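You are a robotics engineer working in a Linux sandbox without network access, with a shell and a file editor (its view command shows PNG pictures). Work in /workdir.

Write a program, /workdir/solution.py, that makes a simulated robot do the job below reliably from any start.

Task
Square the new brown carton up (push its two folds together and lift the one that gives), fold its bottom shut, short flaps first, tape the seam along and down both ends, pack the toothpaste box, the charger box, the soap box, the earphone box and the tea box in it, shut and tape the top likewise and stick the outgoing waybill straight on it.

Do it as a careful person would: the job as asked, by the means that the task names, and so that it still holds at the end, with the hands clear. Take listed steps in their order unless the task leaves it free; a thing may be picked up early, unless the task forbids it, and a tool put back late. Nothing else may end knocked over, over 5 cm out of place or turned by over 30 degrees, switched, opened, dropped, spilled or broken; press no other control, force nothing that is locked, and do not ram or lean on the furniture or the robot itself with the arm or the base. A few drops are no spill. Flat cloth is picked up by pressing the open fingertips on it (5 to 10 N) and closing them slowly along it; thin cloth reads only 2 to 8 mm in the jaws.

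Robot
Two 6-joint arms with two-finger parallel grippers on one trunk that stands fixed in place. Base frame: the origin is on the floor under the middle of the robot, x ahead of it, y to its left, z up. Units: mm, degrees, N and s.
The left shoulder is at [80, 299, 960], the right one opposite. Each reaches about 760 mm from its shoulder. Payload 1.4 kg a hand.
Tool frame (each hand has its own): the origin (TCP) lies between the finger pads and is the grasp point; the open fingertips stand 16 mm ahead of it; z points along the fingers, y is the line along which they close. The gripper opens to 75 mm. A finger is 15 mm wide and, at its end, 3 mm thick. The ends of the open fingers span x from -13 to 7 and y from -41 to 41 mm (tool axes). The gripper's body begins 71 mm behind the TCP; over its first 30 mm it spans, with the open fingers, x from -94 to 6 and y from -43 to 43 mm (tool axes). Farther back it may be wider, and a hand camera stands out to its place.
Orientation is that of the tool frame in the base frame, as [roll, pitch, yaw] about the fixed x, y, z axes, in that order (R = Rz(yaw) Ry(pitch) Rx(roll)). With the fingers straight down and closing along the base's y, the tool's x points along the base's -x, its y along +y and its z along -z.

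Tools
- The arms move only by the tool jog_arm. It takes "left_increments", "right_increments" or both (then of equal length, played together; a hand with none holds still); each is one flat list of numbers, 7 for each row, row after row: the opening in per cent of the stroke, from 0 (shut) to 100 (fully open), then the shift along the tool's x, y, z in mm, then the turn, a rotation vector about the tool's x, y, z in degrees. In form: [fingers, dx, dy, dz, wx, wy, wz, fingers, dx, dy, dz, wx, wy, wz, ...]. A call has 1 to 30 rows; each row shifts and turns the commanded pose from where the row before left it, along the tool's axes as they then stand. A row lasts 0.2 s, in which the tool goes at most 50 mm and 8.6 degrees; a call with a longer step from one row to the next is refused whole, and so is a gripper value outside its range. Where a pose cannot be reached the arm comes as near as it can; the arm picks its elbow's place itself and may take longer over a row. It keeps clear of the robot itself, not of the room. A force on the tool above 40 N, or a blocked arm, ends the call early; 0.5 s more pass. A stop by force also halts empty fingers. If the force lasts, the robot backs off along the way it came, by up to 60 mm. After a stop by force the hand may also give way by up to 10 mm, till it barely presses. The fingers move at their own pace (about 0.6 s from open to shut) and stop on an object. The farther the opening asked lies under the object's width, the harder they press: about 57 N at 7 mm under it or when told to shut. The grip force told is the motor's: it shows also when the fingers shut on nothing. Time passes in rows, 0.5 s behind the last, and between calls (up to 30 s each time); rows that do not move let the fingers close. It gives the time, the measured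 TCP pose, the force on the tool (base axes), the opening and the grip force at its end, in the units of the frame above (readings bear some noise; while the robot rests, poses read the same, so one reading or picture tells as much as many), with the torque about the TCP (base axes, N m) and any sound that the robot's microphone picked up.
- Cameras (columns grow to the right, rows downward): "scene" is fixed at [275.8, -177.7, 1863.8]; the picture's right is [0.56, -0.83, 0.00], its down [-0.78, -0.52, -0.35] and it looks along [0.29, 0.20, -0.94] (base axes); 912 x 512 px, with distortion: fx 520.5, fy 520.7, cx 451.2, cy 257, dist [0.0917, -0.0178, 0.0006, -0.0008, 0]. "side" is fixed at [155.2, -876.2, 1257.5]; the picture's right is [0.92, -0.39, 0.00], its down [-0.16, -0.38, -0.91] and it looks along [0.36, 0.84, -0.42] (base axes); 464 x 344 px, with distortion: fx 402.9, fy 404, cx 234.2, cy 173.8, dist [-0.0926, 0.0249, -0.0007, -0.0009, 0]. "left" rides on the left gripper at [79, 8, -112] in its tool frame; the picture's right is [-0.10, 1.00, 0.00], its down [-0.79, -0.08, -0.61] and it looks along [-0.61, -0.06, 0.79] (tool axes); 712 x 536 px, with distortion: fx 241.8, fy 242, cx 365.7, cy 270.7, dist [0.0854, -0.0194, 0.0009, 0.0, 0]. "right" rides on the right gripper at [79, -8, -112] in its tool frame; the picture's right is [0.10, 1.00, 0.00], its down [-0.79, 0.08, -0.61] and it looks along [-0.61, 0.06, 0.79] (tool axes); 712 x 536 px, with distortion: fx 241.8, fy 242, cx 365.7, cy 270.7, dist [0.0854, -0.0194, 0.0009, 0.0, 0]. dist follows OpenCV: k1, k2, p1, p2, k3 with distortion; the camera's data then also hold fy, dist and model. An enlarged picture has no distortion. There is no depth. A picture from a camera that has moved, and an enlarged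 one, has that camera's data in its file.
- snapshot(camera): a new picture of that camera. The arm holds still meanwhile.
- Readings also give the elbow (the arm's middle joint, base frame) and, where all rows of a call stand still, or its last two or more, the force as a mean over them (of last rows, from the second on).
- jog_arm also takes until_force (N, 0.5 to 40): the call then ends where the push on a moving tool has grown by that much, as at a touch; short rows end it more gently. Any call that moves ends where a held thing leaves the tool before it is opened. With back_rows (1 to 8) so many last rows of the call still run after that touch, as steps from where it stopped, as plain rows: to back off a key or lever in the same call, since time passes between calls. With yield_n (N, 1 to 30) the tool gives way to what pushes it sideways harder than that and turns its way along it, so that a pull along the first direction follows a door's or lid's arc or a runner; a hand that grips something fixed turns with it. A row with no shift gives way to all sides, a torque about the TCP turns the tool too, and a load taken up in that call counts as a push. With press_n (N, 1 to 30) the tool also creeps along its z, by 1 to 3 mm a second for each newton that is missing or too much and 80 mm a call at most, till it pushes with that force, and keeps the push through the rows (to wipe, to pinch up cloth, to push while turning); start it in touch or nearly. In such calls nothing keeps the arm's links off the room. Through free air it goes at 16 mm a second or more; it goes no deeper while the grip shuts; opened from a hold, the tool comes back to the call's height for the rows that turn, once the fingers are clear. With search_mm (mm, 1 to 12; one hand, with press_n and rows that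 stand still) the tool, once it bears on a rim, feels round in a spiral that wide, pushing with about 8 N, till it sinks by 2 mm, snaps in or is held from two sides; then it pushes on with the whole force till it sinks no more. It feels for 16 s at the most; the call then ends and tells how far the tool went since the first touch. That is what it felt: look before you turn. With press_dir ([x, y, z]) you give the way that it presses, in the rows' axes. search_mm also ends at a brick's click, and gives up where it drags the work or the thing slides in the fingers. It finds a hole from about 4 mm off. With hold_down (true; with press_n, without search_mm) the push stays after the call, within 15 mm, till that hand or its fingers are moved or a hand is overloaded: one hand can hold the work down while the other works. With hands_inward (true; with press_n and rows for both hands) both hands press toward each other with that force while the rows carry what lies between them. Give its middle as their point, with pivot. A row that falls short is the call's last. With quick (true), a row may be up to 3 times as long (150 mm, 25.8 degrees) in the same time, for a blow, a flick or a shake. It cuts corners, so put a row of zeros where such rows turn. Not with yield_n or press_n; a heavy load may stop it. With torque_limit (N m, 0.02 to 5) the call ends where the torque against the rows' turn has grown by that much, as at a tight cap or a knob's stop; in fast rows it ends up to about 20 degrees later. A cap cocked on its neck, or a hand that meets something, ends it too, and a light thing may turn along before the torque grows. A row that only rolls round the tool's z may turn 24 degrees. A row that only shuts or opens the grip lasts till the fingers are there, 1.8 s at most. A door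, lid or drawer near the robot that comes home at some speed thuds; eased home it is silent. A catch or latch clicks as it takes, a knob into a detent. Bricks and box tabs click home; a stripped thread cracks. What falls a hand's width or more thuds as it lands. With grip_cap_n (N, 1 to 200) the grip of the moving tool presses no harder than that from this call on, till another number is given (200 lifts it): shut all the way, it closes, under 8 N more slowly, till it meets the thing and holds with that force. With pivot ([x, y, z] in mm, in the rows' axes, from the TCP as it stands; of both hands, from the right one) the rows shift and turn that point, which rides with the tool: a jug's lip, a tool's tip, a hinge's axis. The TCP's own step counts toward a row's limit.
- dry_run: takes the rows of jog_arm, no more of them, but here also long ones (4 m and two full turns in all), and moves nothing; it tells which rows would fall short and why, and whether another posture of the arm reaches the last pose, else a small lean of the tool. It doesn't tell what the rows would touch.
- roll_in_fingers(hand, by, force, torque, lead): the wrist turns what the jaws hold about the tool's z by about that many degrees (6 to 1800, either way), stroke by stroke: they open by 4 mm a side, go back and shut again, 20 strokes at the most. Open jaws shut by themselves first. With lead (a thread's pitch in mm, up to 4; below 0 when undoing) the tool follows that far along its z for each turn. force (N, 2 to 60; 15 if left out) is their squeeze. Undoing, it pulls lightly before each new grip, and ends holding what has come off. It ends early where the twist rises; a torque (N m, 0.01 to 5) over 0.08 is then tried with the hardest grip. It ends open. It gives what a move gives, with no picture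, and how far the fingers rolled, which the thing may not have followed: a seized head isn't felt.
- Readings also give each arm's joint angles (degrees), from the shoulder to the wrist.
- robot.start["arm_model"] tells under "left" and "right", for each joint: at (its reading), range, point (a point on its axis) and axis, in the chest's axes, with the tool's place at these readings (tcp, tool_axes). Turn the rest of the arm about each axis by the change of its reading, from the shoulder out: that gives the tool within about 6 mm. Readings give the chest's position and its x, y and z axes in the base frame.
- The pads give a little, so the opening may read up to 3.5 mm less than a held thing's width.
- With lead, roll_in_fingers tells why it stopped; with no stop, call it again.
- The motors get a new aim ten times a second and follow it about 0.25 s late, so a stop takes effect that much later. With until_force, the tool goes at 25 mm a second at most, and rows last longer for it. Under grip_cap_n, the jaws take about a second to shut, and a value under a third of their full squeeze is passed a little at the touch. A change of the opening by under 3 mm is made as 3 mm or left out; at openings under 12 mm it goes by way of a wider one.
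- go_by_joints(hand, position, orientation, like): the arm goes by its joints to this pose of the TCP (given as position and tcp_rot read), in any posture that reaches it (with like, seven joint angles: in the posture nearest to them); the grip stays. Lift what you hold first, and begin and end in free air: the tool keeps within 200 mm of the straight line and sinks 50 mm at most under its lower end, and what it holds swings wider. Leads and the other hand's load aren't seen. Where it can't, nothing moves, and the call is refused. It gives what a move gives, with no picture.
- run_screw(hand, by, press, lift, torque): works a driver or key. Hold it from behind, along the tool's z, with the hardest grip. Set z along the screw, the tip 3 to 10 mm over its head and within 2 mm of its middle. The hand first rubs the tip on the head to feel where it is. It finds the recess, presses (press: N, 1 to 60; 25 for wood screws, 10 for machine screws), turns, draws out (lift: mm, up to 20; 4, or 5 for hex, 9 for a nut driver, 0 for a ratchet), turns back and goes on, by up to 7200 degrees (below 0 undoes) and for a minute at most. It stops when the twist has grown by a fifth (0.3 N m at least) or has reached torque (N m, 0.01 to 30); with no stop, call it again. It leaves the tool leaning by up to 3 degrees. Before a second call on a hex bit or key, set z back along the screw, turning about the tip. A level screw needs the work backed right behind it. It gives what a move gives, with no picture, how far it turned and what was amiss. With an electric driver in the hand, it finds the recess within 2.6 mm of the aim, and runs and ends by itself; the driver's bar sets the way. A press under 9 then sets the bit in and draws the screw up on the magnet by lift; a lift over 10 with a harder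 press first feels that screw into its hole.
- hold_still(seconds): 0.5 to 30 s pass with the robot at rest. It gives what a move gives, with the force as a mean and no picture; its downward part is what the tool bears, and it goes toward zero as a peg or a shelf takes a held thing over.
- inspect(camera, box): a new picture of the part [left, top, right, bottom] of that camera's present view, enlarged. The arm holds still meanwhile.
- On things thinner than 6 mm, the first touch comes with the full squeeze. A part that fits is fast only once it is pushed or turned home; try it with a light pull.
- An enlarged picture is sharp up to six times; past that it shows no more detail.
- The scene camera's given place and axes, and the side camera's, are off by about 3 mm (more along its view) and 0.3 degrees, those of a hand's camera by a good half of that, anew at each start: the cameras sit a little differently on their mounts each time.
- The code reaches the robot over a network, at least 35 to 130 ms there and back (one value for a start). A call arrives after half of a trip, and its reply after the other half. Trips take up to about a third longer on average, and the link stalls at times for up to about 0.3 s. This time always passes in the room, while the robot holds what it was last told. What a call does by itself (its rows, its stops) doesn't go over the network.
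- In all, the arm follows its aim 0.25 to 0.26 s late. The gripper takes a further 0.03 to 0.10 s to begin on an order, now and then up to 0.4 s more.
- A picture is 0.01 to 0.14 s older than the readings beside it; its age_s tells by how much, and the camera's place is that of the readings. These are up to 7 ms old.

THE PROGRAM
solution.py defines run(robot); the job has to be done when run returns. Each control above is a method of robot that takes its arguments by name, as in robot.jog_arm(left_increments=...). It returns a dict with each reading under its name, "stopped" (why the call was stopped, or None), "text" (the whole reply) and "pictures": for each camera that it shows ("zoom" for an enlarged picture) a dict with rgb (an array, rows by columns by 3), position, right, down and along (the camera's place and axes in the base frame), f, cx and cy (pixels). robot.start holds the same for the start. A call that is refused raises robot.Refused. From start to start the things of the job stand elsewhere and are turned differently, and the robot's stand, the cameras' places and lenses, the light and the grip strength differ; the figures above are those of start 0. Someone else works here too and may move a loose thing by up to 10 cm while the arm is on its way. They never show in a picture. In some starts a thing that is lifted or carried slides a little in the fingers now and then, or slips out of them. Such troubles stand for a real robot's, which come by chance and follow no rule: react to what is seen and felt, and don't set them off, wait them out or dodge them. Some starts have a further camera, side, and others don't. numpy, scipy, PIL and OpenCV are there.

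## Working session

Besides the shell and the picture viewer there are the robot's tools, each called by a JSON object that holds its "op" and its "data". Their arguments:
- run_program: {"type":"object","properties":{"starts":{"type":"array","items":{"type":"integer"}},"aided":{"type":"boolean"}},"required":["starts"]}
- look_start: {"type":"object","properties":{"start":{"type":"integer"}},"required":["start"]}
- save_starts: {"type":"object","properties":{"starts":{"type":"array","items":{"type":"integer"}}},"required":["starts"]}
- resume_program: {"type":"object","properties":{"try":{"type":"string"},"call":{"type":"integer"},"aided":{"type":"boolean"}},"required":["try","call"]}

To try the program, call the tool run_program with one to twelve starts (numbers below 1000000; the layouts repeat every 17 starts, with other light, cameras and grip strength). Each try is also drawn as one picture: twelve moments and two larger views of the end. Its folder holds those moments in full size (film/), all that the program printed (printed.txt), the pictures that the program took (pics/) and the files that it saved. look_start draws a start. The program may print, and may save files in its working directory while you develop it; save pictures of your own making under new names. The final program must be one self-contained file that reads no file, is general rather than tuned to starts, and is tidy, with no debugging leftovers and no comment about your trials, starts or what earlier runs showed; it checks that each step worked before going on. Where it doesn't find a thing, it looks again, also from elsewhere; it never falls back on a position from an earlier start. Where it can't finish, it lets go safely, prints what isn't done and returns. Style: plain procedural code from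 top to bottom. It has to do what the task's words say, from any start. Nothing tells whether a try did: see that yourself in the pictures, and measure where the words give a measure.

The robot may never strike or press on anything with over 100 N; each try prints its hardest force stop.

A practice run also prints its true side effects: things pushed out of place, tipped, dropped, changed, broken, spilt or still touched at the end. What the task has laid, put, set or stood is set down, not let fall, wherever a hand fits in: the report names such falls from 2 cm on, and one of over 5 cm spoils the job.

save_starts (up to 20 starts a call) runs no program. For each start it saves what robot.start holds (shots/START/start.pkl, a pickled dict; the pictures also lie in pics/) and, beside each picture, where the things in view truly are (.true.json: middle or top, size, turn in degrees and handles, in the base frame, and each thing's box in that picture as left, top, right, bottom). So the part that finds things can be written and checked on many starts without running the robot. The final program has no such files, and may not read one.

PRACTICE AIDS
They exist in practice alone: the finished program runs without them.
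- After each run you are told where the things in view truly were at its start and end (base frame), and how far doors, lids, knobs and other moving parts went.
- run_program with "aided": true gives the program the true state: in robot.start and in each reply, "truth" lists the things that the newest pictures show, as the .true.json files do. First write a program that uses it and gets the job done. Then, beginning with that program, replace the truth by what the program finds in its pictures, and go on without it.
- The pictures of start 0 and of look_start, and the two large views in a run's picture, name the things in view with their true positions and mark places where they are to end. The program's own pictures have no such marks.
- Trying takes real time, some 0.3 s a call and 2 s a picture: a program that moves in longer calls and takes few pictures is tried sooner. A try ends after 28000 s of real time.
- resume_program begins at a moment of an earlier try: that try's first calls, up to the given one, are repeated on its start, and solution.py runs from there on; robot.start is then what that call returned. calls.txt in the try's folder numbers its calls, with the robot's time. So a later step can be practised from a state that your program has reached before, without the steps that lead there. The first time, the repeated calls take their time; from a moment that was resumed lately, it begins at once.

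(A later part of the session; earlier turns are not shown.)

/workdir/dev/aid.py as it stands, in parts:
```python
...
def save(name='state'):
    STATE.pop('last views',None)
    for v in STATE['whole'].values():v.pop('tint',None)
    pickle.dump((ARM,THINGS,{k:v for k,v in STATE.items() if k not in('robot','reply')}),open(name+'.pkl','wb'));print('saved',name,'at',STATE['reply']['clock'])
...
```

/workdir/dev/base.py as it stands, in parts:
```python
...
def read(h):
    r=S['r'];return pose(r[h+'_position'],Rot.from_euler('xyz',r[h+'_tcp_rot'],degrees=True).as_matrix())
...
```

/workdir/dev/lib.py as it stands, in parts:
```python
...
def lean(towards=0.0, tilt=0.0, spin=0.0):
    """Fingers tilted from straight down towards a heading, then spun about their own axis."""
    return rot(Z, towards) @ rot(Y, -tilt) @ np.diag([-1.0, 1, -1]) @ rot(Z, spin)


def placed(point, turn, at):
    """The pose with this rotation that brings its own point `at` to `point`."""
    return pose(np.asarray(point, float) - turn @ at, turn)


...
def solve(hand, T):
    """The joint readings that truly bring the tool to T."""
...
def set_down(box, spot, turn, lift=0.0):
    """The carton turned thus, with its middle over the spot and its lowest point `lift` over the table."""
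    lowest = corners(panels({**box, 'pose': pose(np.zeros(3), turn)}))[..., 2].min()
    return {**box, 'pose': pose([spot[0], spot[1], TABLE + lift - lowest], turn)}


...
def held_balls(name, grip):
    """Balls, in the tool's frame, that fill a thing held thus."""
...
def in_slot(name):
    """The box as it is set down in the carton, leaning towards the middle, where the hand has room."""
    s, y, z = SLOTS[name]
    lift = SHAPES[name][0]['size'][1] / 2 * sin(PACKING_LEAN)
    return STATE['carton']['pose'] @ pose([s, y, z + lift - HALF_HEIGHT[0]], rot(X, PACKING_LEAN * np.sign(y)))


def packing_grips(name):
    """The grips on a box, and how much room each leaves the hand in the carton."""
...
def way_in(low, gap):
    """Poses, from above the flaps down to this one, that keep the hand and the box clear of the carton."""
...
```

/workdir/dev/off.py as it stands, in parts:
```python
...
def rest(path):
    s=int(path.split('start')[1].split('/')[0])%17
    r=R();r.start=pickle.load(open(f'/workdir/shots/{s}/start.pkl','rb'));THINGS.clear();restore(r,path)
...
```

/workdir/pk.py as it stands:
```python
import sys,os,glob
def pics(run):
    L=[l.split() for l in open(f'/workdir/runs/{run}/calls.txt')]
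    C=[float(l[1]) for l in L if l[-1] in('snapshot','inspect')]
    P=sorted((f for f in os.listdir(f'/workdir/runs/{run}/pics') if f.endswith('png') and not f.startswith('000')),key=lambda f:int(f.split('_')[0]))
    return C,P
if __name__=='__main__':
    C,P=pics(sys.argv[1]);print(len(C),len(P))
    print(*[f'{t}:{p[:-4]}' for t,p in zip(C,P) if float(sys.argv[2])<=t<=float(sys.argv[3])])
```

```bash
cd /workdir && cat > t35.py <<'E'
import sys; sys.path.insert(0,'/workdir/dev')
from off import *
rest('129_start84/s12')
print(ARM['left']['errors'])
def marg(T):
    q=solve('left',T);m=np.minimum(q-LOW,HIGH-q);return f'{m.min():.0f}(j{m.argmin()+1}{"L" if (q-LOW)[m.argmin()]==m.min() else "H"})'
for site in ((405,-50,141),(420,-50,141),(425,-58,141),(420,-35,141),(420,-50,133),(420,-50,149)):
    STATE['carton']=set_down(STATE['carton'],site[:2],rot(Z,site[2]))
    way = [STATE['carton']['pose'] @ placed([s, 31, z - HALF_HEIGHT[0]], rot(X, 14) @ rot(Y, -slant) @ lean(spin=180), TIP)
           for s, z, slant in ((-32, 54, -14), (-58, 52, -27), (-58, 18, -27), (-42, 18, -18), (-26, 18, -9))]
    print(site,'shove',*map(marg,way))
    for name in SLOTS:
        grips,scores=packing_grips(name);k=np.argmax(scores);lib.choose=lambda w,o,s:o[int(np.argmax(s))]
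        ARM['left']['held']=held_balls(name,grips[k]);w=way_in(in_slot(name)@grips[k],60)
        print('    ',name[:5],round(scores[k]),*map(marg,w))
E
python t35.py; sed -n '228,245p;318,330p' runs/129_start82/log.txt | grep -v 'alike\|near\|outline\|^rest' | cut -c1-170; grep -n "def overall" -A6 src/*.py
```

```text
[ 0.4 -0.1 -0.2 -0.5 -0.5 -0.7 -1.3  0.6 -1.   2.5  2.8  0. ]
(405, -50, 141) shove 19(j3L) 40(j3L) 42(j3L) 29(j3L) 10(j3L)
     tooth 8 7(j3L) 5(j3L) 6(j3L) 7(j3L) 17(j3L) 23(j3L) 27(j3L)
     charg 5 6(j3L) 8(j4H) 8(j3L) 9(j3L) 8(j3L) 10(j3L) 15(j3L)
     soap  6 5(j3L) 7(j3L) 10(j3L) 21(j3L) 20(j3L) 26(j3L) 29(j3L)
     earph 7 6(j3L) 7(j3L) 6(j3L) 14(j3L) 20(j3L) 22(j3L) 26(j3L)
     tea b 9 6(j3L) 7(j3L) 5(j3L) 7(j3L) 10(j3L) 19(j3L) 25(j3L)
(420, -50, 141) shove 9(j3L) 34(j3L) 37(j3L) 22(j3L) -10(j3L)
     tooth 8 6(j3L) 7(j3L) 8(j3L) 10(j3L) 7(j3L) 15(j3L) 19(j3L)
     charg 5 7(j3L) 7(j3L) 6(j3L) 6(j3L) 5(j3L) 6(j3L) 3(j3L)
     soap  6 6(j3L) 6(j3L) 11(j3L) 12(j3L) 11(j3L) 18(j3L) 21(j3L)
     earph 7 6(j3L) 6(j3L) 5(j3L) 9(j3L) 10(j3L) 13(j3L) 18(j3L)
     tea b 9 5(j3L) 6(j3L) 6(j3L) 7(j3L) 5(j3L) 11(j3L) 18(j3L)
(425, -58, 141) shove -4(j3L) 29(j3L) 32(j3L) 15(j3L) -14(j3L)
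     tooth 8 6(j3L) 6(j3L) 7(j3L) 7(j3L) 3(j3L) 6(j3L) 11(j3L)
     charg 2 6(j3L) 6(j3L) 6(j3L) 6(j3L) 10(j3L) 1(j3L) 6(j3L)
     soap  6 5(j3L) 6(j3L) 8(j3L) 9(j3L) -1(j3L) 10(j3L) 14(j3L)
     earph 7 7(j3L) 7(j3L) 6(j3L) 8(j3L) 15(j3L) 2(j3L) 10(j3L)
     tea b 9 6(j3L) 5(j3L) 5(j3L) 5(j3L) 6(j3L) 9(j3L) 9(j3L)
(420, -35, 141) shove 18(j3L) 39(j3L) 41(j3L) 28(j3L) 8(j3L)
     tooth 8 6(j3L) 6(j3L) 5(j3L) 7(j3L) 17(j3L) 23(j3L) 27(j3L)
     charg 4 7(j3L) 7(j4H) 6(j3L) 8(j3L) 6(j3L) 9(j3L) 14(j3L)
     soap  6 6(j3L) 5(j3L) 8(j3L) 20(j3L) 19(j3L) 25(j3L) 28(j3L)
     earph 7 5(j3L) 6(j3L) 5(j3L) 13(j3L) 19(j3L) 21(j3L) 25(j3L)
     tea b 9 7(j3L) 6(j3L) 6(j3L) 8(j3L) 10(j3L) 20(j3L) 25(j3L)
(420, -50, 133) shove 4(j3L) 32(j3L) 35(j3L) 19(j3L) -14(j3L)
     tooth 8 7(j3L) 6(j3L) 4(j3L) 4(j3L) 10(j3L) 17(j3L) 21(j3L)
     charg 2 6(j3L) 5(j3L) 6(j3L) 8(j3L) 7(j3L) -3(j3L) 12(j3L)
     soap  6 5(j3L) 6(j3L) 7(j3L) 9(j3L) 7(j3L) 15(j3L) 19(j3L)
     earph 7 7(j3L) 7(j3L) 6(j3L) 6(j3L) 7(j3L) 10(j3L) 16(j3L)
     tea b 9 6(j3L) 7(j3L) 5(j3L) 6(j3L) 9(j3L) 14(j3L) 20(j3L)
(420, -50, 149) shove 14(j3L) 36(j3L) 38(j3L) 25(j3L) 2(j3L)
     tooth 8 8(j3L) 6(j3L) 7(j3L) 7(j3L) 4(j3L) 13(j3L) 18(j3L)
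     charg 7 5(j3L) 6(j3L) 7(j3L) 5(j3L) 9(j3L) 1(j3L) 8(j3L)
     soap  6 7(j3L) 6(j3L) 8(j3L) 15(j3L) 14(j3L) 20(j3L) 24(j3L)
     earph 7 5(j3L) 6(j3L) 5(j3L) 6(j3L) 13(j3L) 15(j3L) 20(j3L)
     tea b 9 6(j3L) 7(j3L) 5(j3L) 7(j3L) 8(j3L) 8(j3L) 15(j3L)
pack a box 10 (0, 81)
  gap 39.6 [-2.  -0.8 -0.5]
above th 90.7 [400 -55 802] az 141 xz -0 Z [  0   0 100] fl [1 0 1 1] [ 2 -2  2] [-1  1  1] give 10 5
in th 90.7 [417 -68 825] az 141 xz 22 Z [ 17 -14  98] fl [1 0 1 1] [ 32 -31  74] [-1  1  1] give 52 4
again lower
in th 90.7 [383 -36 836] az 140 xz 34 Z [ 26 -22  94] fl [1 0 1 1] [ 5 -2 58] [-2  1  1] give 97 4
again lower
again: the left arm cannot reach [449. -53. 888.]
  found [393. -37.] 137.7 90.1 [ 0.  0.  0.  0. 90. 90. 90. 90.] 0.95
pack a box 10 (1, 81)
pack a box 12 (0, 243)
  gap 46.1 [0.1 1.  0.3]
above th 90.7 [393 -39 802] az 137 xz -0 Z [  0   0 100] fl [-1 -1  1  1] [-3  3 -2] [-4  2  1] give 14 2
again: the left arm cannot reach [418. -25. 856.]
  found [393. -37.] 137.8 89.7 [ 0.  0.  0.  0. 90. 90. 90. 90.] 0.98
pack a box 12 (0, 243)
src/h_flaps.py:61:def overall(*scores):
src/h_flaps.py-62-    """The least of these scores, with a little regard for the others."""
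src/h_flaps.py-63-    scores = np.minimum(25, np.broadcast_arrays(*scores))
src/h_flaps.py-64-    return scores.min(0) + scores.sum(0) / 20
src/h_flaps.py-65-
src/h_flaps.py-66-
src/h_flaps.py-67-def push_flap(k, style, last, anchor):
```

```bash
cd /workdir && sed -n '222,240p' runs/129_start82/log.txt | cut -c1-150; grep 'saved s1[12]' runs/129_start82/log.txt; sed -n '/^def quiet/,$p' dev/aid.py; t=$(grep 'saved s11' runs/129_start82/log.txt | awk '{print $4}'); python pk.py 129_start82 $t $(python -c "print($t+70)")
```

```text
down th 90.7 [400 -55 805] az 141 xz -2 Z [ -3   0 100] fl [1 0 1 3] [-5 -1  0] [0 1 1] give 1 3
  found [400. -54.] 141.5 90.4 [ 0.  0.  0.  0. 90. 90. 90. 90.] 0.94
rest th 90.7 [399 -56 802] az 141 xz -0 Z [  0   1 100] fl [1 0 1 3] [-5 -1  0] [0 2 1] give 1 5
saved s11 at 735.0
STEP 11 pack the toothpaste box
  near toothpaste box 0.63 [-1.  6.] -1
  near toothpaste box 0.62 [-0.  1.] 1
pack a box 10 (0, 81)
  near toothpaste box 0.5 [ 0. -3.] -1
  alike 0.98 1290.0
  alike 0.94 1255.0
  gap 39.6 [-2.  -0.8 -0.5]
above th 90.7 [400 -55 802] az 141 xz -0 Z [  0   0 100] fl [1 0 1 1] [ 2 -2  2] [-1  1  1] give 10 5
in th 90.7 [417 -68 825] az 141 xz 22 Z [ 17 -14  98] fl [1 0 1 1] [ 32 -31  74] [-1  1  1] give 52 4
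again lower
in th 90.7 [383 -36 836] az 140 xz 34 Z [ 26 -22  94] fl [1 0 1 1] [ 5 -2 58] [-2  1  1] give 97 4
again lower
again: the left arm cannot reach [449. -53. 888.]
  found [393. -37.] 137.7 90.1 [ 0.  0.  0.  0. 90. 90. 90. 90.] 0.95
saved s11 at 735.0
saved s12 at 880.8
def quiet(robot,fn):
    """runs fn, writes the full log to log.txt and prints only a digest"""
    hook();f=open('log.txt','w',buffering=1);L=[]
    def pr(*a,**k):
        b=io.StringIO();builtins.print(*a,file=b,**k);t=b.getvalue();f.write(t);L.append(t)
    lib.print=pr;globals()['print']=pr
    import sys
    tf=open('trace.txt','w',buffering=1);send0=lib.send
    def send(tracks,*a,**k):
        ok=None
        try:send0(tracks,*a,**k);ok=True
        finally:note_trace(tracks,ok)
    def note_trace(tracks,ok):
        fr=sys._getframe(2);names=[]
        while fr and len(names)<3:
            if fr.f_code.co_name not in('<lambda>','run'):names.append(fr.f_code.co_name)
            fr=fr.f_back
        r=STATE['reply']
        tf.write('%.1f %s %s\n'%(r['clock'],'<'.join(names),' | '.join('%s at %s off %s give %d F %s gap %.1f'%(h[0],xf(where(h),ARM[h]['point']).round().astype(int),off_aim(h).round().astype(int),np.linalg.norm(ARM[h]['sent'][:3,3]-reading(h)[:3,3]),np.round(r[h+'_contact_force']).astype(int),finger_gap(h)) for h in tracks)+('' if ok else ' CUT')))
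    lib.send=send
    try:fn()
    except Exception:
        import traceback;pr(traceback.format_exc())
    finally:
        steps=[l for l in L if l.startswith('STEP')]
        builtins.print(steps[-1].strip() if steps else '','| cuts',sum(l.startswith('cut short') for l in L),'retries',sum(l.startswith('again') for l in L),'|',L[-1].split('Not done')[0][-400:])
556 556
735.0:654_zoom 735.3:655_scene 735.4:656_side 738.2:659_left 740.8:662_left 745.2:665_left 745.2:666_scene 748.1:669_left 754.1:676_left 771.0:685_scene 771.0:686_side 781.8:695_scene 781.9:696_side 794.2:705_scene 794.2:706_side
```

```bash
cd /workdir && awk '$1>755 && $1<812' runs/129_start82/trace.txt | cut -c1-140; P=runs/129_start82/pics; python - <<'E'
from PIL import Image
P='/workdir/runs/129_start82/pics/'
ims=[Image.open(P+f).convert('RGB') for f in ('685_scene.png','695_scene.png','705_scene.png','686_side.png','696_side.png','706_side.png')]
W=Image.new('RGB',(1650,1000))
for i,im in enumerate(ims):
    c=im.crop((360,150,600,370)) if i<3 else im.crop((110,30,330,230))
    W.paste(c.resize((550,500),Image.BICUBIC),(550*(i%3),500*(i//3)))
W.save('/workdir/view/m.png')
E
```

```text
756.3 fingers<pick<pack_box l at [302 370 762] off [-2 -1 -1] give 6 F [-2  0  2] gap 39.6
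758.0 follow<pick<pack_box l at [306 370 832] off [ 2 -1  0] give 9 F [ 0  1 -3] gap 39.6
767.3 travel<pack_box<attempt l at [443 -47 990] off [ 2 -5 -1] give 6 F [-9 10 -6] gap 39.6
768.2 settle<pack_box<attempt l at [442 -44 989] off [ 1 -1 -2] give 3 F [-7  7 -4] gap 39.6
769.1 settle<pack_box<attempt l at [438 -38 981] off [ -3   4 -10] give 4 F [-6  8 -5] gap 39.6
769.9 settle<pack_box<attempt l at [439 -42 987] off [-2  1 -4] give 6 F [-3  1 -4] gap 39.6
770.9 settle<pack_box<attempt l at [443 -44 993] off [ 2 -2  2] give 10 F [ 6 -6  2] gap 39.6
773.5 follow<lower_in<pack_box l at [438 -45 902] off [-4 -2 -7] give 4 F [ 5 -5  1] gap 39.6
774.3 settle<lower_in<pack_box l at [439 -39 900] off [-3  5 -9] give 4 F [-5  4 -2] gap 39.6
775.0 settle<lower_in<pack_box l at [439 -38 903] off [-3  5 -6] give 10 F [-6  6 -4] gap 39.6
775.8 settle<lower_in<pack_box l at [441 -41 909] off [-2  2  0] give 8 F [ 7 -8  1] gap 39.6
776.5 settle<lower_in<pack_box l at [443 -43 907] off [ 0  1 -1] give 12 F [-6  6 -6] gap 39.6
778.7 follow<lower_in<pack_box l at [465 -67 867] off [ 13 -16  29] give 9 F [ 5 -6  1] gap 39.6
780.0 follow<lower_in<pack_box l at [481 -80 853] off [ 29 -29  49] give 28 F [ 6 -7  7] gap 39.6
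781.8 follow<lower_in<pack_box l at [484 -82 848] off [ 32 -31  74] give 52 F [ 1 -2 14] gap 39.6
785.9 follow<lower_in<pack_box l at [442 -40 901] off [ 0  4 -8] give 20 F [ 8 -9 -1] gap 39.6
788.0 follow<lower_in<pack_box l at [443 -41 851] off [-3  6 12] give 12 F [-7  7  1] gap 39.6
788.8 settle<lower_in<pack_box l at [447 -48 850] off [ 0 -2 11] give 18 F [-9 10  3] gap 39.6
789.5 settle<lower_in<pack_box l at [448 -47 849] off [ 2  0 11] give 30 F [ 2 -3  9] gap 39.6
790.3 settle<lower_in<pack_box l at [447 -48 849] off [ 1 -2 10] give 39 F [-2  1 11] gap 39.6
791.0 settle<lower_in<pack_box l at [448 -48 848] off [ 2 -1  9] give 48 F [-7  6 12] gap 39.6
792.4 follow<lower_in<pack_box l at [452 -49 834] off [ 6 -3 30] give 69 F [-1  0 22] gap 39.6
794.1 follow<lower_in<pack_box l at [451 -49 832] off [ 5 -2 58] give 97 F [-4  2 30] gap 39.6
798.2 follow<lower_in<pack_box l at [436 -37 905] off [-1  3 -4] give 15 F [ 1 -1 -2] gap 39.6
798.9 follow<back_off<recover l at [436 -36 910] off [0 0 5] give 2 F [ 8 -8  1] gap 39.6
800.4 follow<back_off<recover l at [424 -37 946] off [ 0 -1  8] give 1 F [ 7 -9  1] gap 39.6
801.6 follow<back_off<recover l at [422 -36 971] off [-1 -1  8] give 2 F [  9 -10   3] gap 39.6
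802.3 travel<park<recover r at [ 201 -298  995] off [-2  2  1] give 4 F [0 0 0] gap 52.6
810.6 travel<put<recover l at [303 366 813] off [-1 -4  5] give 5 F [ 5  0 -2] gap 39.6
811.5 settle<put<recover l at [306 368 811] off [ 2 -2  3] give 10 F [-4 -3  0] gap 39.6
```

View /workdir/view/m.png

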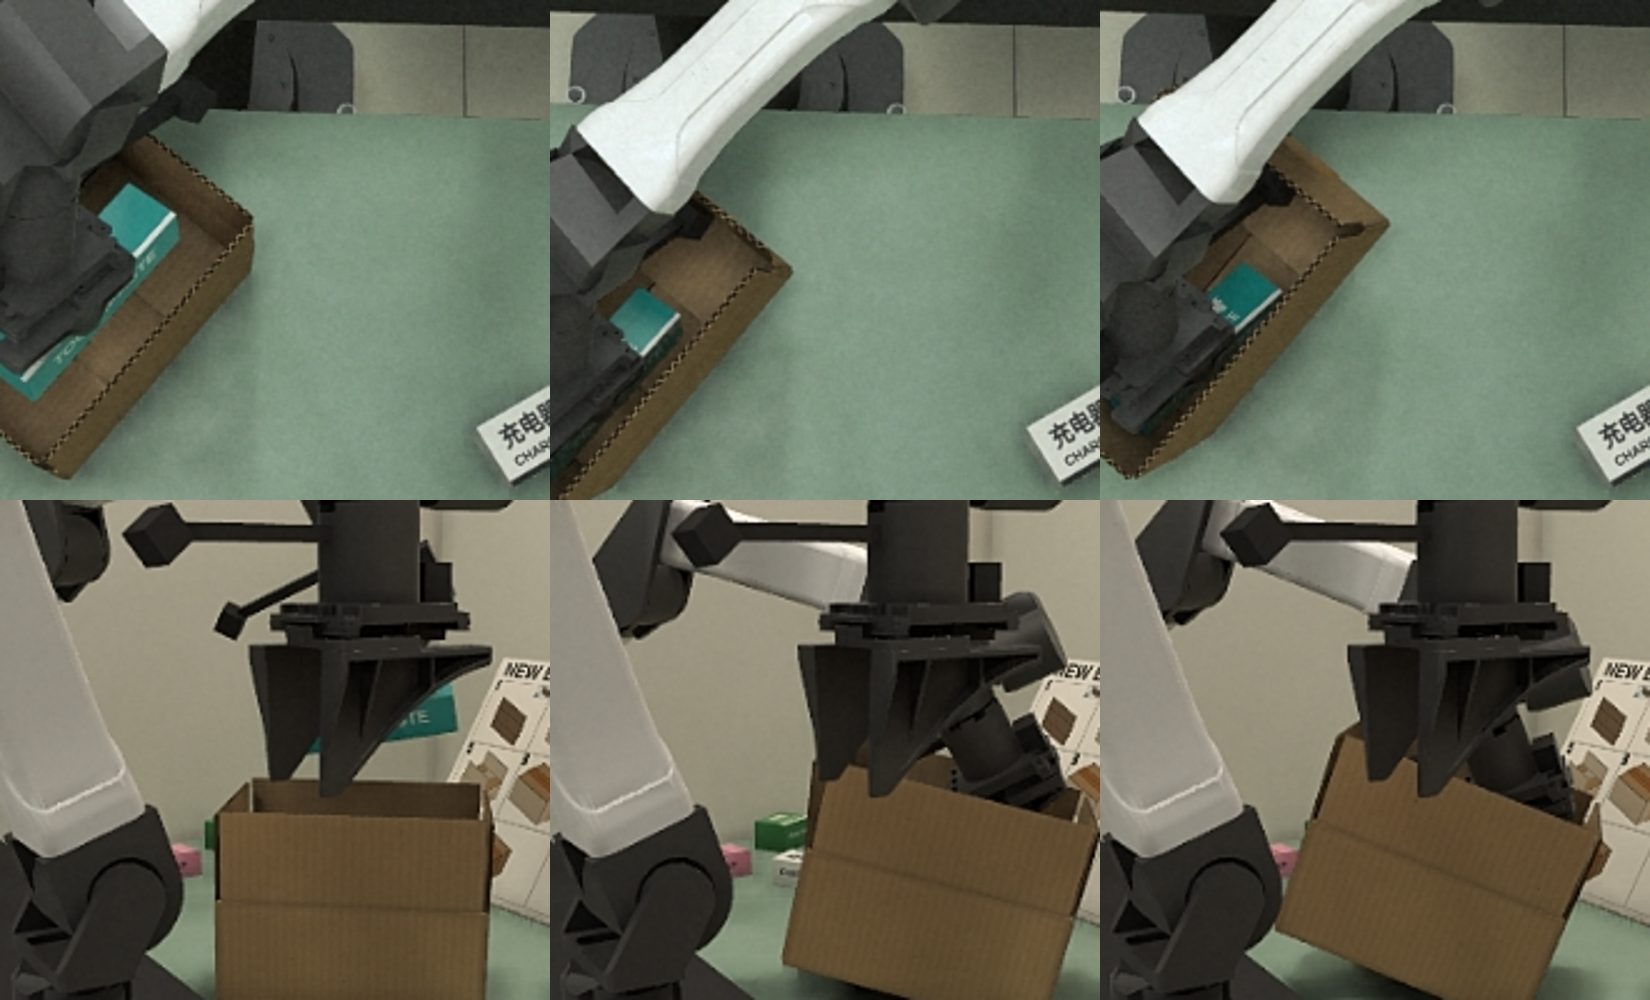

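```bash
cd /workdir && cat > e15.py <<'E'
import pk,json,numpy as np,cv2,sys,re
from PIL import Image
for run in sys.argv[1:]:
    C,P=pk.pics(run);last=None
    S={int(a):float(b) for a,b in re.findall(r'saved s(\d+) at ([\d.]+)',open(f'runs/{run}/log.txt').read())}
    out=[]
    for t,p in zip(C,P):
        if 'scene' not in p or not S[9]-3<t<S[19]+3:continue
        im=np.array(Image.open(f'runs/{run}/pics/{p}').convert('RGB')).astype(float)+4
        m=(np.log(im[...,2]/im[...,0])>0.45)&(np.log(im[...,2]/im[...,1])>0.15)&(im[...,2]>60)
        n,l,st,c=cv2.connectedComponentsWithStats(m.astype('u1'))
        k=[i for i in range(1,n) if st[i,4]>350 and abs(st[i,2]-st[i,3])<6]
        if not k:continue
        c=c[k[0]]
        if last is None or np.abs(c-last).max()>1.5:out.append((t,p[:-10],c.round().astype(int).tolist(),max(s for s in S if S[s]<=t+1)))
        last=c
    print(run,*out,sep='\n  ')
E
python e15.py 129_start84 123_start69
```

```text
129_start84
  (766.3, '614', [608, 183], 9)
  (812.3, '658', [611, 182], 10)
  (1909.6, '1514', [608, 183], 17)
123_start69
  (636.9, '547', [243, 224], 9)
  (1140.4, '987', [239, 226], 16)
  (1174.6, '1018', [243, 224], 17)
  (1195.5, '1038', [245, 222], 17)
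  (1196.7, '1041', [247, 220], 17)
  (1236.2, '1072', [243, 224], 18)
```

```bash
cd /workdir && wc -l src/*.py && cat src/a_base.py src/b_arm.py
```

```text
   108 src/a_base.py
   413 src/b_arm.py
    81 src/c_carton.py
    94 src/c_room.py
   160 src/d_see.py
   363 src/e_find.py
   295 src/g_open.py
   224 src/h_flaps.py
   129 src/i_pick.py
   182 src/j_tape.py
   166 src/k_pack.py
   186 src/l_label.py
    87 src/m_run.py
  2488 total
"""Squares up a carton, tapes its bottom, packs five boxes, tapes its top and labels it.

Units are mm, degrees and N. A pose is a 4 x 4 matrix in the base frame.
"""
from contextlib import suppress

import cv2
import numpy as np
from scipy.optimize import least_squares
from scipy.spatial.transform import Rotation

HANDS = ('left', 'right')
SIDE = {'left': 1.0, 'right': -1.0}
X, Y, Z = np.eye(3)
STATE = {}
ARM = {}


# ---------------------------------------------------------------- geometry

def rot(axis, degrees):
    a = np.asarray(axis, float) / np.linalg.norm(axis)
    k = np.array([[0, -a[2], a[1]], [a[2], 0, -a[0]], [-a[1], a[0], 0]])
    return np.eye(3) + sin(degrees) * k + (1 - cos(degrees)) * k @ k


def sin(degrees):
    return np.sin(np.radians(degrees))


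def cos(degrees):
    return np.cos(np.radians(degrees))


def wrap(degrees, period=360):
    return (degrees + period / 2) % period - period / 2


def heading(vector):
    return np.degrees(np.arctan2(vector[1], vector[0]))


def unit(vector):
    return vector / (np.linalg.norm(vector, axis=-1, keepdims=True) + 1e-12)


def pose(position, turn=np.eye(3)):
    T = np.eye(4)
    T[:3, :3], T[:3, 3] = turn, position
    return T


def shift(x=0.0, y=0.0, z=0.0):
    return pose([x, y, z])


def inv(T):
    return pose(-T[:3, :3].T @ T[:3, 3], T[:3, :3].T)


def xf(T, points):
    return np.asarray(points) @ T[:3, :3].T + T[:3, 3]


def to_vector(R):
    return np.degrees(Rotation.from_matrix(R).as_rotvec())


def from_vector(w):
    return Rotation.from_rotvec(np.radians(w)).as_matrix()


def axes(z, y):
    """The rotation with this z axis whose y axis lies as near to y as it can."""
    z = unit(np.asarray(z, float))
    y = unit(y - z * (y @ z))
    return np.array([np.cross(y, z), y, z]).T


def lean(towards=0.0, tilt=0.0, spin=0.0):
    """Fingers tilted from straight down towards a heading, then spun about their own axis."""
    return rot(Z, towards) @ rot(Y, -tilt) @ np.diag([-1.0, 1, -1]) @ rot(Z, spin)


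def placed(point, turn, at):
    """The pose with this rotation that brings its own point `at` to `point`."""
    return pose(np.asarray(point, float) - turn @ at, turn)


def blend(A, B, t, at=np.zeros(3)):
    turn = A[:3, :3] @ from_vector(to_vector(A[:3, :3].T @ B[:3, :3]) * t)
    return placed(xf(A, at) * (1 - t) + xf(B, at) * t, turn, at)


def rows_between(A, B, step, turn):
    angle = np.degrees(np.arccos(np.clip((np.sum(A[:3, :3] * B[:3, :3]) - 1) / 2, -1, 1)))
    return max(np.linalg.norm(B[:3, 3] - A[:3, 3]) / step, angle / turn)


def block(middle, yaw, size):
    """An obstacle: its middle, its axes and its half sizes."""
    return np.array(middle, float), rot(Z, yaw), np.array(size) / 2


def fail(why):
    raise RuntimeError(why)


# ---------------------------------------------------------------- the arms' model

LOW = np.array([-148.0, -88, 28, -88, 2, -118])
HIGH = np.array([173.0, 118, 170, 88, 178, 118])
UPRIGHT = np.array([0.0, 0, 90, 0, 90, 0])
STIFFNESS = np.radians([80.0, 80, 80, 10, 10, 10])      # N m per degree
FRICTION = np.array([0.22, 0.78, 0.62, 0.72, 0.5, 0.4])  # degrees by which a joint trails
MOST_LAG = np.array([9.0, 9, 9, 15.5, 20, 20])          # degrees; much more, and the robot takes the arm for blocked
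TIP = np.array([-3.0, 0, 16])


def joint_lines(hand):
    s, y = SIDE[hand], 300 * SIDE[hand]
    points = np.array([[60, y, 960], [80, y, 960], [80, y, 1224], [325, y, 1284], [399, y, 1284], [434.3, y, 1284]])
    lines = np.array([[0, 0, -s], [0, 1, 0], [0, 1, 0], [0, 1, 0], [0, 0, s], [-s, 0, 0]])
    cross = np.array([np.cross(a, np.eye(3)).T for a in lines])
    return points, lines, cross, pose([565.3, y, 1240], rot(Y, 90))


JOINTS = {hand: joint_lines(hand) for hand in HANDS}


def links(hand, q):
    """How each link has moved from the upright posture, and the tool's pose; q may be many."""
    points, _, cross, tool = JOINTS[hand]
    t = np.radians(np.asarray(q) - UPRIGHT)[..., None, None]
    M = np.zeros(t.shape[:-2] + (4, 4))
    M[..., :3, :3] = np.eye(3) + np.sin(t) * cross + (1 - np.cos(t)) * (cross @ cross)
    M[..., :3, 3] = points - (M[..., :3, :3] @ points[:, :, None])[..., 0]
    M[..., 3, 3] = 1
    for j in range(1, 6):
        M[..., j, :, :] = M[..., j - 1, :, :] @ M[..., j, :, :]
    return M, M[..., 5, :, :] @ tool


def levers(hand, q):
    """The tool's pose, and a point on each joint's axis and its direction."""
    points, lines = JOINTS[hand][:2]
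    M, T = links(hand, q)
    return T, (M[:, :3, :3] @ points[:, :, None])[..., 0] + M[:, :3, 3], (M[:, :3, :3] @ lines[:, :, None])[..., 0]


def torques(hand, q, loads):
    """Joint torques with which points of the tool exert these forces."""
    T, points, lines = levers(hand, q)
    return sum((np.sum(lines * np.cross(xf(T, at) - points, force), 1) / 1000 for force, at in loads), np.zeros(6))


def tool_pose(hand, q, errors=None):
    """Where the tool truly is at these joint readings, given the arm's calibrated errors."""
    errors = ARM[hand]['errors'] if errors is None else errors
    T, _, lines = levers(hand, q + errors[:6])
    return pose(T[:3, 3], from_vector(errors[6:9] @ lines[3:]) @ T[:3, :3])


def posture(hand, T):
    """The joint angles at which an ideal arm has its tool at T; T may be many. Out of reach, the elbow is straight."""
    side, R = SIDE[hand], T[..., :3, :3]
    x, y, z = np.moveaxis(T[..., :3, 3] + R @ [-44, 0, -166.3] - [60, 300 * side, 960], -1, 0)
    swing = np.arctan2(y, x)[..., None]
    ahead = np.cos(swing) * R[..., 0, :] + np.sin(swing) * R[..., 1, :]
    across = np.cos(swing) * R[..., 1, :] - np.sin(swing) * R[..., 0, :]
    pitch = wrap(np.degrees(np.arctan2(-R[..., 2, 2], ahead[..., 2])) - 45) + 45
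    out, up = np.hypot(x, y) - 20 - 74 * cos(pitch), z + 74 * sin(pitch)
    bend = np.degrees(np.arccos(np.clip((out ** 2 + up ** 2 - 264 ** 2 - 252.24 ** 2) / (2 * 264 * 252.24), -1, 1)))
    shoulder = np.degrees(np.arctan2(out, up) - np.arctan2(252.24 * sin(bend), 264 + 252.24 * cos(bend)))
    return np.stack([-side * np.degrees(swing[..., 0]), shoulder, bend + 13.76, pitch - shoulder - bend + 76.24,
                     90 + side * np.degrees(np.arcsin(np.clip(across[..., 2], -1, 1))),
                     -side * np.degrees(np.arctan2(across[..., 0], across[..., 1]))], -1)


def solve(hand, T):
    """The joint readings that truly bring the tool to T."""
    ideal = T
    for _ in range(3):
        q = posture(hand, ideal) - ARM[hand]['errors'][:6]
        ideal = pose(T[:3, 3], links(hand, q + ARM[hand]['errors'][:6])[1][:3, :3] @ tool_pose(hand, q)[:3, :3].T @ T[:3, :3])
    return q


def margin(q):
    """How far the joints stay from their limits; q may be many."""
    return np.minimum(q - LOW, HIGH - q).min(-1)


def eased(hand, T, tip=TIP):
    """The pose T, with the fingers leaned away from the shoulder about their tips as far as the wrist needs; T may be many."""
    poses, angles = np.reshape(T, (-1, 4, 4)), np.arange(0, 25, 3)
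    tips = poses[:, :3] @ np.r_[tip, 1]
    pivots = unit(np.cross(tips - JOINTS[hand][0][0], Z))
    tries = np.array([poses] * len(angles))
    tries[..., :3, :3] = [from_vector(pivots * angle) @ poses[:, :3, :3] for angle in angles]
    tries[..., :3, 3] = tips - tries[..., :3, :3] @ tip
    best = np.argmax(np.minimum(margin(posture(hand, tries)), 14) - angles[:, None] / 20, 0)
    return tries[best, np.arange(len(poses))].reshape(np.shape(T))


def lifted(hand, by, T=None):
    """The pose so far above T, or else above the hand's present aim."""
    return eased(hand, shift(z=by) @ (ARM[hand]['aim'] if T is None else T))


# ---------------------------------------------------------------- keeping clear

PLATFORM = [block([21, 0, 798], 0, [300, 900, 100]), block([6, 0, 813], 0, [300, 900, 100])]


def hand_balls(gap):
    """Balls (x, y, z, radius in the tool frame) that fill the fingers, the gripper, its camera and the wrist."""
    balls = [(x, y, z, 22) for x in (-74, -44, -14) for y in (-24, 24) for z in (-92, -116)]
    balls += [(x, y, z, 9) for x in (-87, -1) for y in (-36, 36) for z in (-78, -96)]
    balls += [(79, 0, -118, 22), (50, 0, -122, 12), (20, 0, -126, 12), (-44, 0, -140, 38), (-44, 0, -170, 42)]
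    for z in (12, 0, -14, -28, -44, -60):
        r = max(4, 1.5 + 0.13 * (16 - z))
        for x in np.arange(7 - r, r - 13 - 0.9 * (12 - z), -1.7 * r):
            balls += [(x, side * (gap / 2 + r - 2), z, r) for side in (-1, 1)]
    return np.array(balls, float)


def arm_balls(hand, q, gap, held=None):
    """For each posture the balls' middles, then their radii, and the leeway that the fingertips get."""
    M, T = links(hand, np.atleast_2d(q))
    tool = hand_balls(gap) if held is None else np.r_[hand_balls(gap), held]
    points = JOINTS[hand][0]
    parts = [(T, tool[:, :3]), (M[:, 3], points[4:5] + 64 * Z), (M[:, 2], np.linspace(points[2], points[3], 6)),
             (M[:, 1], np.linspace(points[1], points[2], 5)[2:4])]
    middles = np.concatenate([p @ F[:, :3, :3].transpose(0, 2, 1) + F[:, None, :3, 3] for F, p in parts], 1)
    leeway = np.zeros(middles.shape[1])
    leeway[:len(hand_balls(gap))] = np.clip(34 - 0.45 * (16 - hand_balls(gap)[:, 2]), 0, None)
    return middles.astype('f4'), np.r_[tool[:, 3], 37, np.full(8, 42.0)], leeway


def as_obstacle(hand, q, gap, held=None):
    middles, radii, _ = arm_balls(hand, q, gap, held)
    keep = (radii > 11) | (np.arange(len(radii)) % 5 == 0)
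    return middles[:, keep].reshape(-1, 3), np.tile(np.maximum(radii[keep], 10), len(middles))


def distances(points, blocks):
    far = np.full(points.shape[:2], 1e3, 'f4')
    for middle, turn, half in blocks:
        x, y, z = np.abs((points - np.float32(middle)) @ np.float32(turn)).transpose(2, 0, 1) - np.float32(half)[:, None, None]
        outside = np.sqrt(np.maximum(x, 0) ** 2 + np.maximum(y, 0) ** 2 + np.maximum(z, 0) ** 2)
        far = np.minimum(far, outside + np.minimum(np.maximum(np.maximum(x, y), z), 0))
    return far


def clearance(hand, q, blocks, gap, held=None, other=None, working=False):
    """For each posture, how far the arm and what it holds stay from the blocks and the other arm.

    At work the fingertips may come nearer, though not to the robot's own platform.
    """
    middles, radii, leeway = arm_balls(hand, q, gap, held)
    far = distances(middles, blocks)
    if other is not None:
        squares = (middles ** 2).sum(2)[..., None] - 2 * middles @ other[0].T + (other[0] ** 2).sum(1)
        far = np.minimum(far, (np.sqrt(np.maximum(squares, 0)) - other[1]).min(2) - 15)
    if working:
        own = distances(middles, PLATFORM) - radii - 11
        return np.minimum(far - radii + leeway, np.maximum(own, own / 8)).min(1)
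    return (far - radii).min(1)


def rate(hand, ways, blocks, gap, held=None, other=None):
    """For each way, a row of tool poses, the least of its joints' margin and its clearance."""
    q = posture(hand, np.array(ways))
    score = 1.5 * margin(q).min(1)
    for k in range(q.shape[1]):
        good = score > -3
        if good.any():
            score[good] = np.minimum(score[good], clearance(hand, q[good, k], blocks, gap, held, other, True))
    return score


def other_hand(hand):
    return HANDS[hand == 'left']


def other_arm(hand):
    other = other_hand(hand)
    return as_obstacle(other, joints(other), finger_gap(other), ARM[other]['held'])


def route(hand, start, end, blocks, gap, room=28):
    """Postures from start to end between which the joints can move evenly without touching anything."""
    other, held = other_arm(hand), ARM[hand]['held']
    weights = np.array([7, 7, 6, 4, 3, 1.5])

    def far(q):
        return clearance(hand, q, blocks, gap, held, other)

    def length(step):
        return np.linalg.norm(step * weights, axis=-1)

    def free(a, b):
        q = np.linspace(a, b, int(length(b - a) / 15) + 2)
        need = np.minimum(ends[0] + 0.08 * length(q - start), ends[1] + 0.08 * length(q - end)) - 3
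        return (far(q) >= np.minimum(room, need)).all()

    ends = far(np.array([start, end]))
    if free(start, end):
        return [start, end]
    chance = np.random.default_rng(1)
    t = chance.random((600, 1))
    vias = start * (1 - t) + end * t + chance.normal(size=(600, 6)) * chance.uniform(4, 35, (600, 1))
    vias = np.clip(vias, LOW + 5, HIGH - 5)
    vias = vias[far(vias) > room]
    outward, inward = [], []
    for via in vias[np.argsort(length(vias - start) + length(vias - end))][:200]:
        out, home = free(start, via), free(via, end)
        if out and home:
            return [start, via, end]
        outward += [via] * bool(out)
        inward += [via] * bool(home)
    for a in outward[:14]:
        for b in inward[:14]:
            if free(a, b):
                return [start, a, b, end]
    return route(hand, start, end, blocks, gap, room / 2) if room > 10 else fail(f'no clear way for the {hand} arm')


# ---------------------------------------------------------------- moving

def note(reply):
    if 'left_position' in reply:
        STATE['reply'] = reply
    STATE['heard'] += [line for line in reply.get('text', '').split('\n') if line.startswith('heard')]
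    return reply


def heard(sound, since):
    return any(sound in line for line in STATE['heard'][since:])


def reading(hand, reply=None):
    reply = reply or STATE['reply']
    return pose(reply[hand + '_position'], Rotation.from_euler('xyz', reply[hand + '_tcp_rot'], degrees=True).as_matrix())


def joints(hand):
    return posture(hand, reading(hand))


def where(hand):
    return tool_pose(hand, joints(hand))


def finger_gap(hand):
    return STATE['reply'][hand + '_finger_gap']


def take_stock(hand):
    """Makes the place where the arm stands its aim, as the robot does after a stop."""
    ARM[hand].update(sent=reading(hand), q=joints(hand), aim=where(hand), force=np.zeros(3), way=np.zeros(6), trim=np.zeros(6), lag=np.zeros(6))


def begin(robot):
    STATE.update({'robot': robot, 'heard': [], 'whole': {}, 'table colour': {}, 'scene error': np.zeros(6), 'retries': 0, 'otherwise': [], 'walls': []})
    note(robot.start if 'left_position' in robot.start else robot.hold_still(seconds=0.5))
    for hand in HANDS:
        ARM[hand] = dict(errors=np.zeros(12), opening=100.0, point=TIP, weight=[], held=None, load=None)
        take_stock(hand)


def command(hand, q, force=np.zeros(3)):
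    """The pose to ask of the soft arm so that it reaches q and exerts this force there, or as much of it as its joints allow."""
    arm = ARM[hand]
    arm['way'] = np.clip(arm['way'] + (q - arm['q']) / 0.15, -1, 1)
    arm['q'], arm['force'] = q, force
    beyond = torques(hand, q, arm['weight']) / STIFFNESS + FRICTION * arm['way'] + arm['trim']
    give = torques(hand, q, [(force, arm['point'])]) / STIFFNESS
    beyond += give * np.clip((MOST_LAG - np.sign(give) * (arm['lag'] + beyond)) / (np.abs(give) + 1e-6), 0.7, 1).min()
    beyond = np.clip(beyond, np.minimum(0, -MOST_LAG - arm['lag']), np.maximum(0, MOST_LAG - arm['lag']))
    return links(hand, np.clip(q + beyond, LOW + 0.5, HIGH - 0.5))[1]


def cut_short(hands, reply):
    """Takes stock after a call that ended early. That is a trouble, unless the hands fell only a little short of their aims."""
    short = max(np.linalg.norm(off_aim(hand)) for hand in hands)
    debug('cut short:', round(short), reply['stopped'] or [line for line in reply['text'].split('\n') if 'out of reach' in line])
    for hand in hands:
        if not reply['stopped']:
            with suppress(STATE['robot'].Refused):
                note(STATE['robot'].go_by_joints(hand=hand, position=reply[hand + '_position'], orientation=reply[hand + '_tcp_rot']))
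        take_stock(hand)
        if not reply['stopped']:
            ARM[hand]['sent'] = reading(hand, reply)
    if reply['stopped'] or short > 30:
        fail(reply['stopped'] or 'an arm does not get where it should')


def send(tracks, openings=None, **options):
    """Plays rows of commanded poses, for one hand or both."""
    last = {hand: ARM[hand]['sent'] for hand in tracks}
    rows = []
    for k in range(len(next(iter(tracks.values())))):
        parts = int(max(rows_between(last[hand], tracks[hand][k], 49, 8.4) for hand in tracks)) + 1
        rows += [{hand: blend(last[hand], tracks[hand][k], (i + 1) / parts) for hand in tracks} for i in range(parts)]
        last = rows[-1]
    for hand, opening in (openings or {}).items():
        ARM[hand]['opening'] = float(opening)
    for first in range(0, len(rows), 30):
        increments = {hand + '_increments': [] for hand in tracks}
        for row in rows[first:first + 30]:
            for hand, T in row.items():
                step = inv(ARM[hand]['sent']) @ T
                increments[hand + '_increments'] += [ARM[hand]['opening'], *step[:3, 3].tolist(), *to_vector(step[:3, :3]).tolist()]
                ARM[hand]['sent'] = T
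        reply = note(STATE['robot'].jog_arm(**increments, **options))
        if reply['stopped'] or 'out of reach' in reply['text']:
            return cut_short(list(tracks), reply)
    for hand in tracks:
        ARM[hand]['lag'] = ARM[hand]['q'] - joints(hand)


def follow(step=25, turn=6, openings=None, **ways):
    """Moves the hands together in straight lines through their stations: poses, or (pose, force to exert)."""
    ways = {hand: way if isinstance(way, list) else [way] for hand, way in ways.items()}
    tracks = {hand: [] for hand in ways}
    for k in range(max(map(len, ways.values()))):
        goals = {hand: way[min(k, len(way) - 1)] for hand, way in ways.items()}
        goals = {hand: goal if isinstance(goal, tuple) else (goal, np.zeros(3)) for hand, goal in goals.items()}
        rows = int(max(max(rows_between(ARM[hand]['aim'], T, step, turn), np.linalg.norm(force - ARM[hand]['force']) * 4 / step)
                       for hand, (T, force) in goals.items())) + 1
        for hand, (T, force) in goals.items():
            arm = ARM[hand]
            before = arm['force']
            for t in np.arange(1, rows + 1) / rows:
                q = solve(hand, blend(arm['aim'], T, t, arm['point']))
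                if margin(q) < -4:
                    for moved in ways:
                        take_stock(moved)
                    fail(f'the {hand} arm cannot reach {T[:3, 3].round()}')
                tracks[hand].append(command(hand, q, before * (1 - t) + np.asarray(force) * t))
            arm['aim'] = T
    send(tracks, openings)


def travel(hand, T, blocks, opening=None):
    """Takes the hand to T through free air, by a way that keeps clear of the blocks and the other arm."""
    arm = ARM[hand]
    end = solve(hand, T)
    if margin(end) < -1:
        fail(f'the {hand} arm cannot reach {T[:3, 3].round()}')
    gap = max(finger_gap(hand), 0.75 * (opening or 0))
    way, track = route(hand, arm['q'], end, blocks, gap), []
    pace = (38, 6.5) if arm['held'] is None else (28, 5)
    arm['trim'] = arm['trim'] * bool(arm['weight'])
    for a, b in zip(way, way[1:]):
        q = np.linspace(a, b, 21)
        poses, care = links(hand, q)[1], 45 / np.clip(clearance(hand, q[1:], blocks, gap, arm['held']), 18, 45)
        rows = np.r_[0, np.cumsum(care * [rows_between(A, B, *pace) for A, B in zip(poses, poses[1:])])]
        track += [command(hand, a + (b - a) * t) for t in np.interp(np.linspace(0, rows[-1], int(rows[-1]) + 2)[1:], rows, np.linspace(0, 1, 21))]
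    arm['aim'] = T
    send({hand: track}, None if opening is None else {hand: opening})


def fingers(rows=3, **openings):
    send({hand: [ARM[hand]['sent']] * rows for hand in openings}, openings)


def off_aim(hand):
    """How far the hand's working point stands from where it should."""
    arm = ARM[hand]
    return xf(where(hand), arm['point']) - xf(arm['aim'], arm['point'])


def trim(hand, against=None, gain=1.0, turning=True):
    """Learns from the readings how far the arm stays off its aim, except along what it presses against."""
    arm = ARM[hand]
    free = arm['aim'] if turning else shift(*-off_aim(hand)) @ where(hand)
    free = free if against is None else pose(against * (off_aim(hand) @ against)) @ free
    arm['trim'] = np.clip(arm['trim'] + gain * (solve(hand, free) - joints(hand)), -7, 7)


def relax(hand):
    ARM[hand]['trim'] = np.zeros(6)


def settle(*hands, within=1.5):
    """Corrects the hands, in free air, until they stand where they should. A joint that has to turn back overcomes its friction anew."""
    for back_gain in (0.3, -0.5, -0.5, -0.5):
        off = [hand for hand in hands if np.linalg.norm(off_aim(hand)) > within]
        if not off:
            return
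        for hand in off:
            arm = ARM[hand]
            error = solve(hand, arm['aim']) - joints(hand)
            way = np.where(np.abs(error) > 0.12, np.sign(error), arm['way'])
            trim(hand, gain=np.where(way * arm['way'] < 0, back_gain, 1))
            arm['way'] = way
        send({hand: [command(hand, ARM[hand]['q'], ARM[hand]['force'])] for hand in off})


def touch_down(**poses):
    """Lowers the hands towards these poses until their tips bear on something. Tells how much higher than expected that is."""
    follow(6, **{hand: shift(z=7) @ T for hand, T in poses.items()})
    free, found = {hand: STATE['reply'][hand + '_contact_force'][2] for hand in poses}, {}
    for height in np.arange(4, -18, -3):
        follow(4, **{hand: shift(z=height) @ T for hand, T in poses.items() if hand not in found})
        for hand in set(poses) - set(found):
            if STATE['reply'][hand + '_contact_force'][2] > min(free[hand], 6) + 5.5:
                found[hand] = height + off_aim(hand)[2] + 1
        if len(found) == len(poses):
            debug('  touch', {hand: round(found[hand], 1) for hand in poses})
            return found
    return fail('the fingertips meet nothing')


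def wait(seconds):
    note(STATE['robot'].hold_still(seconds=seconds))
```

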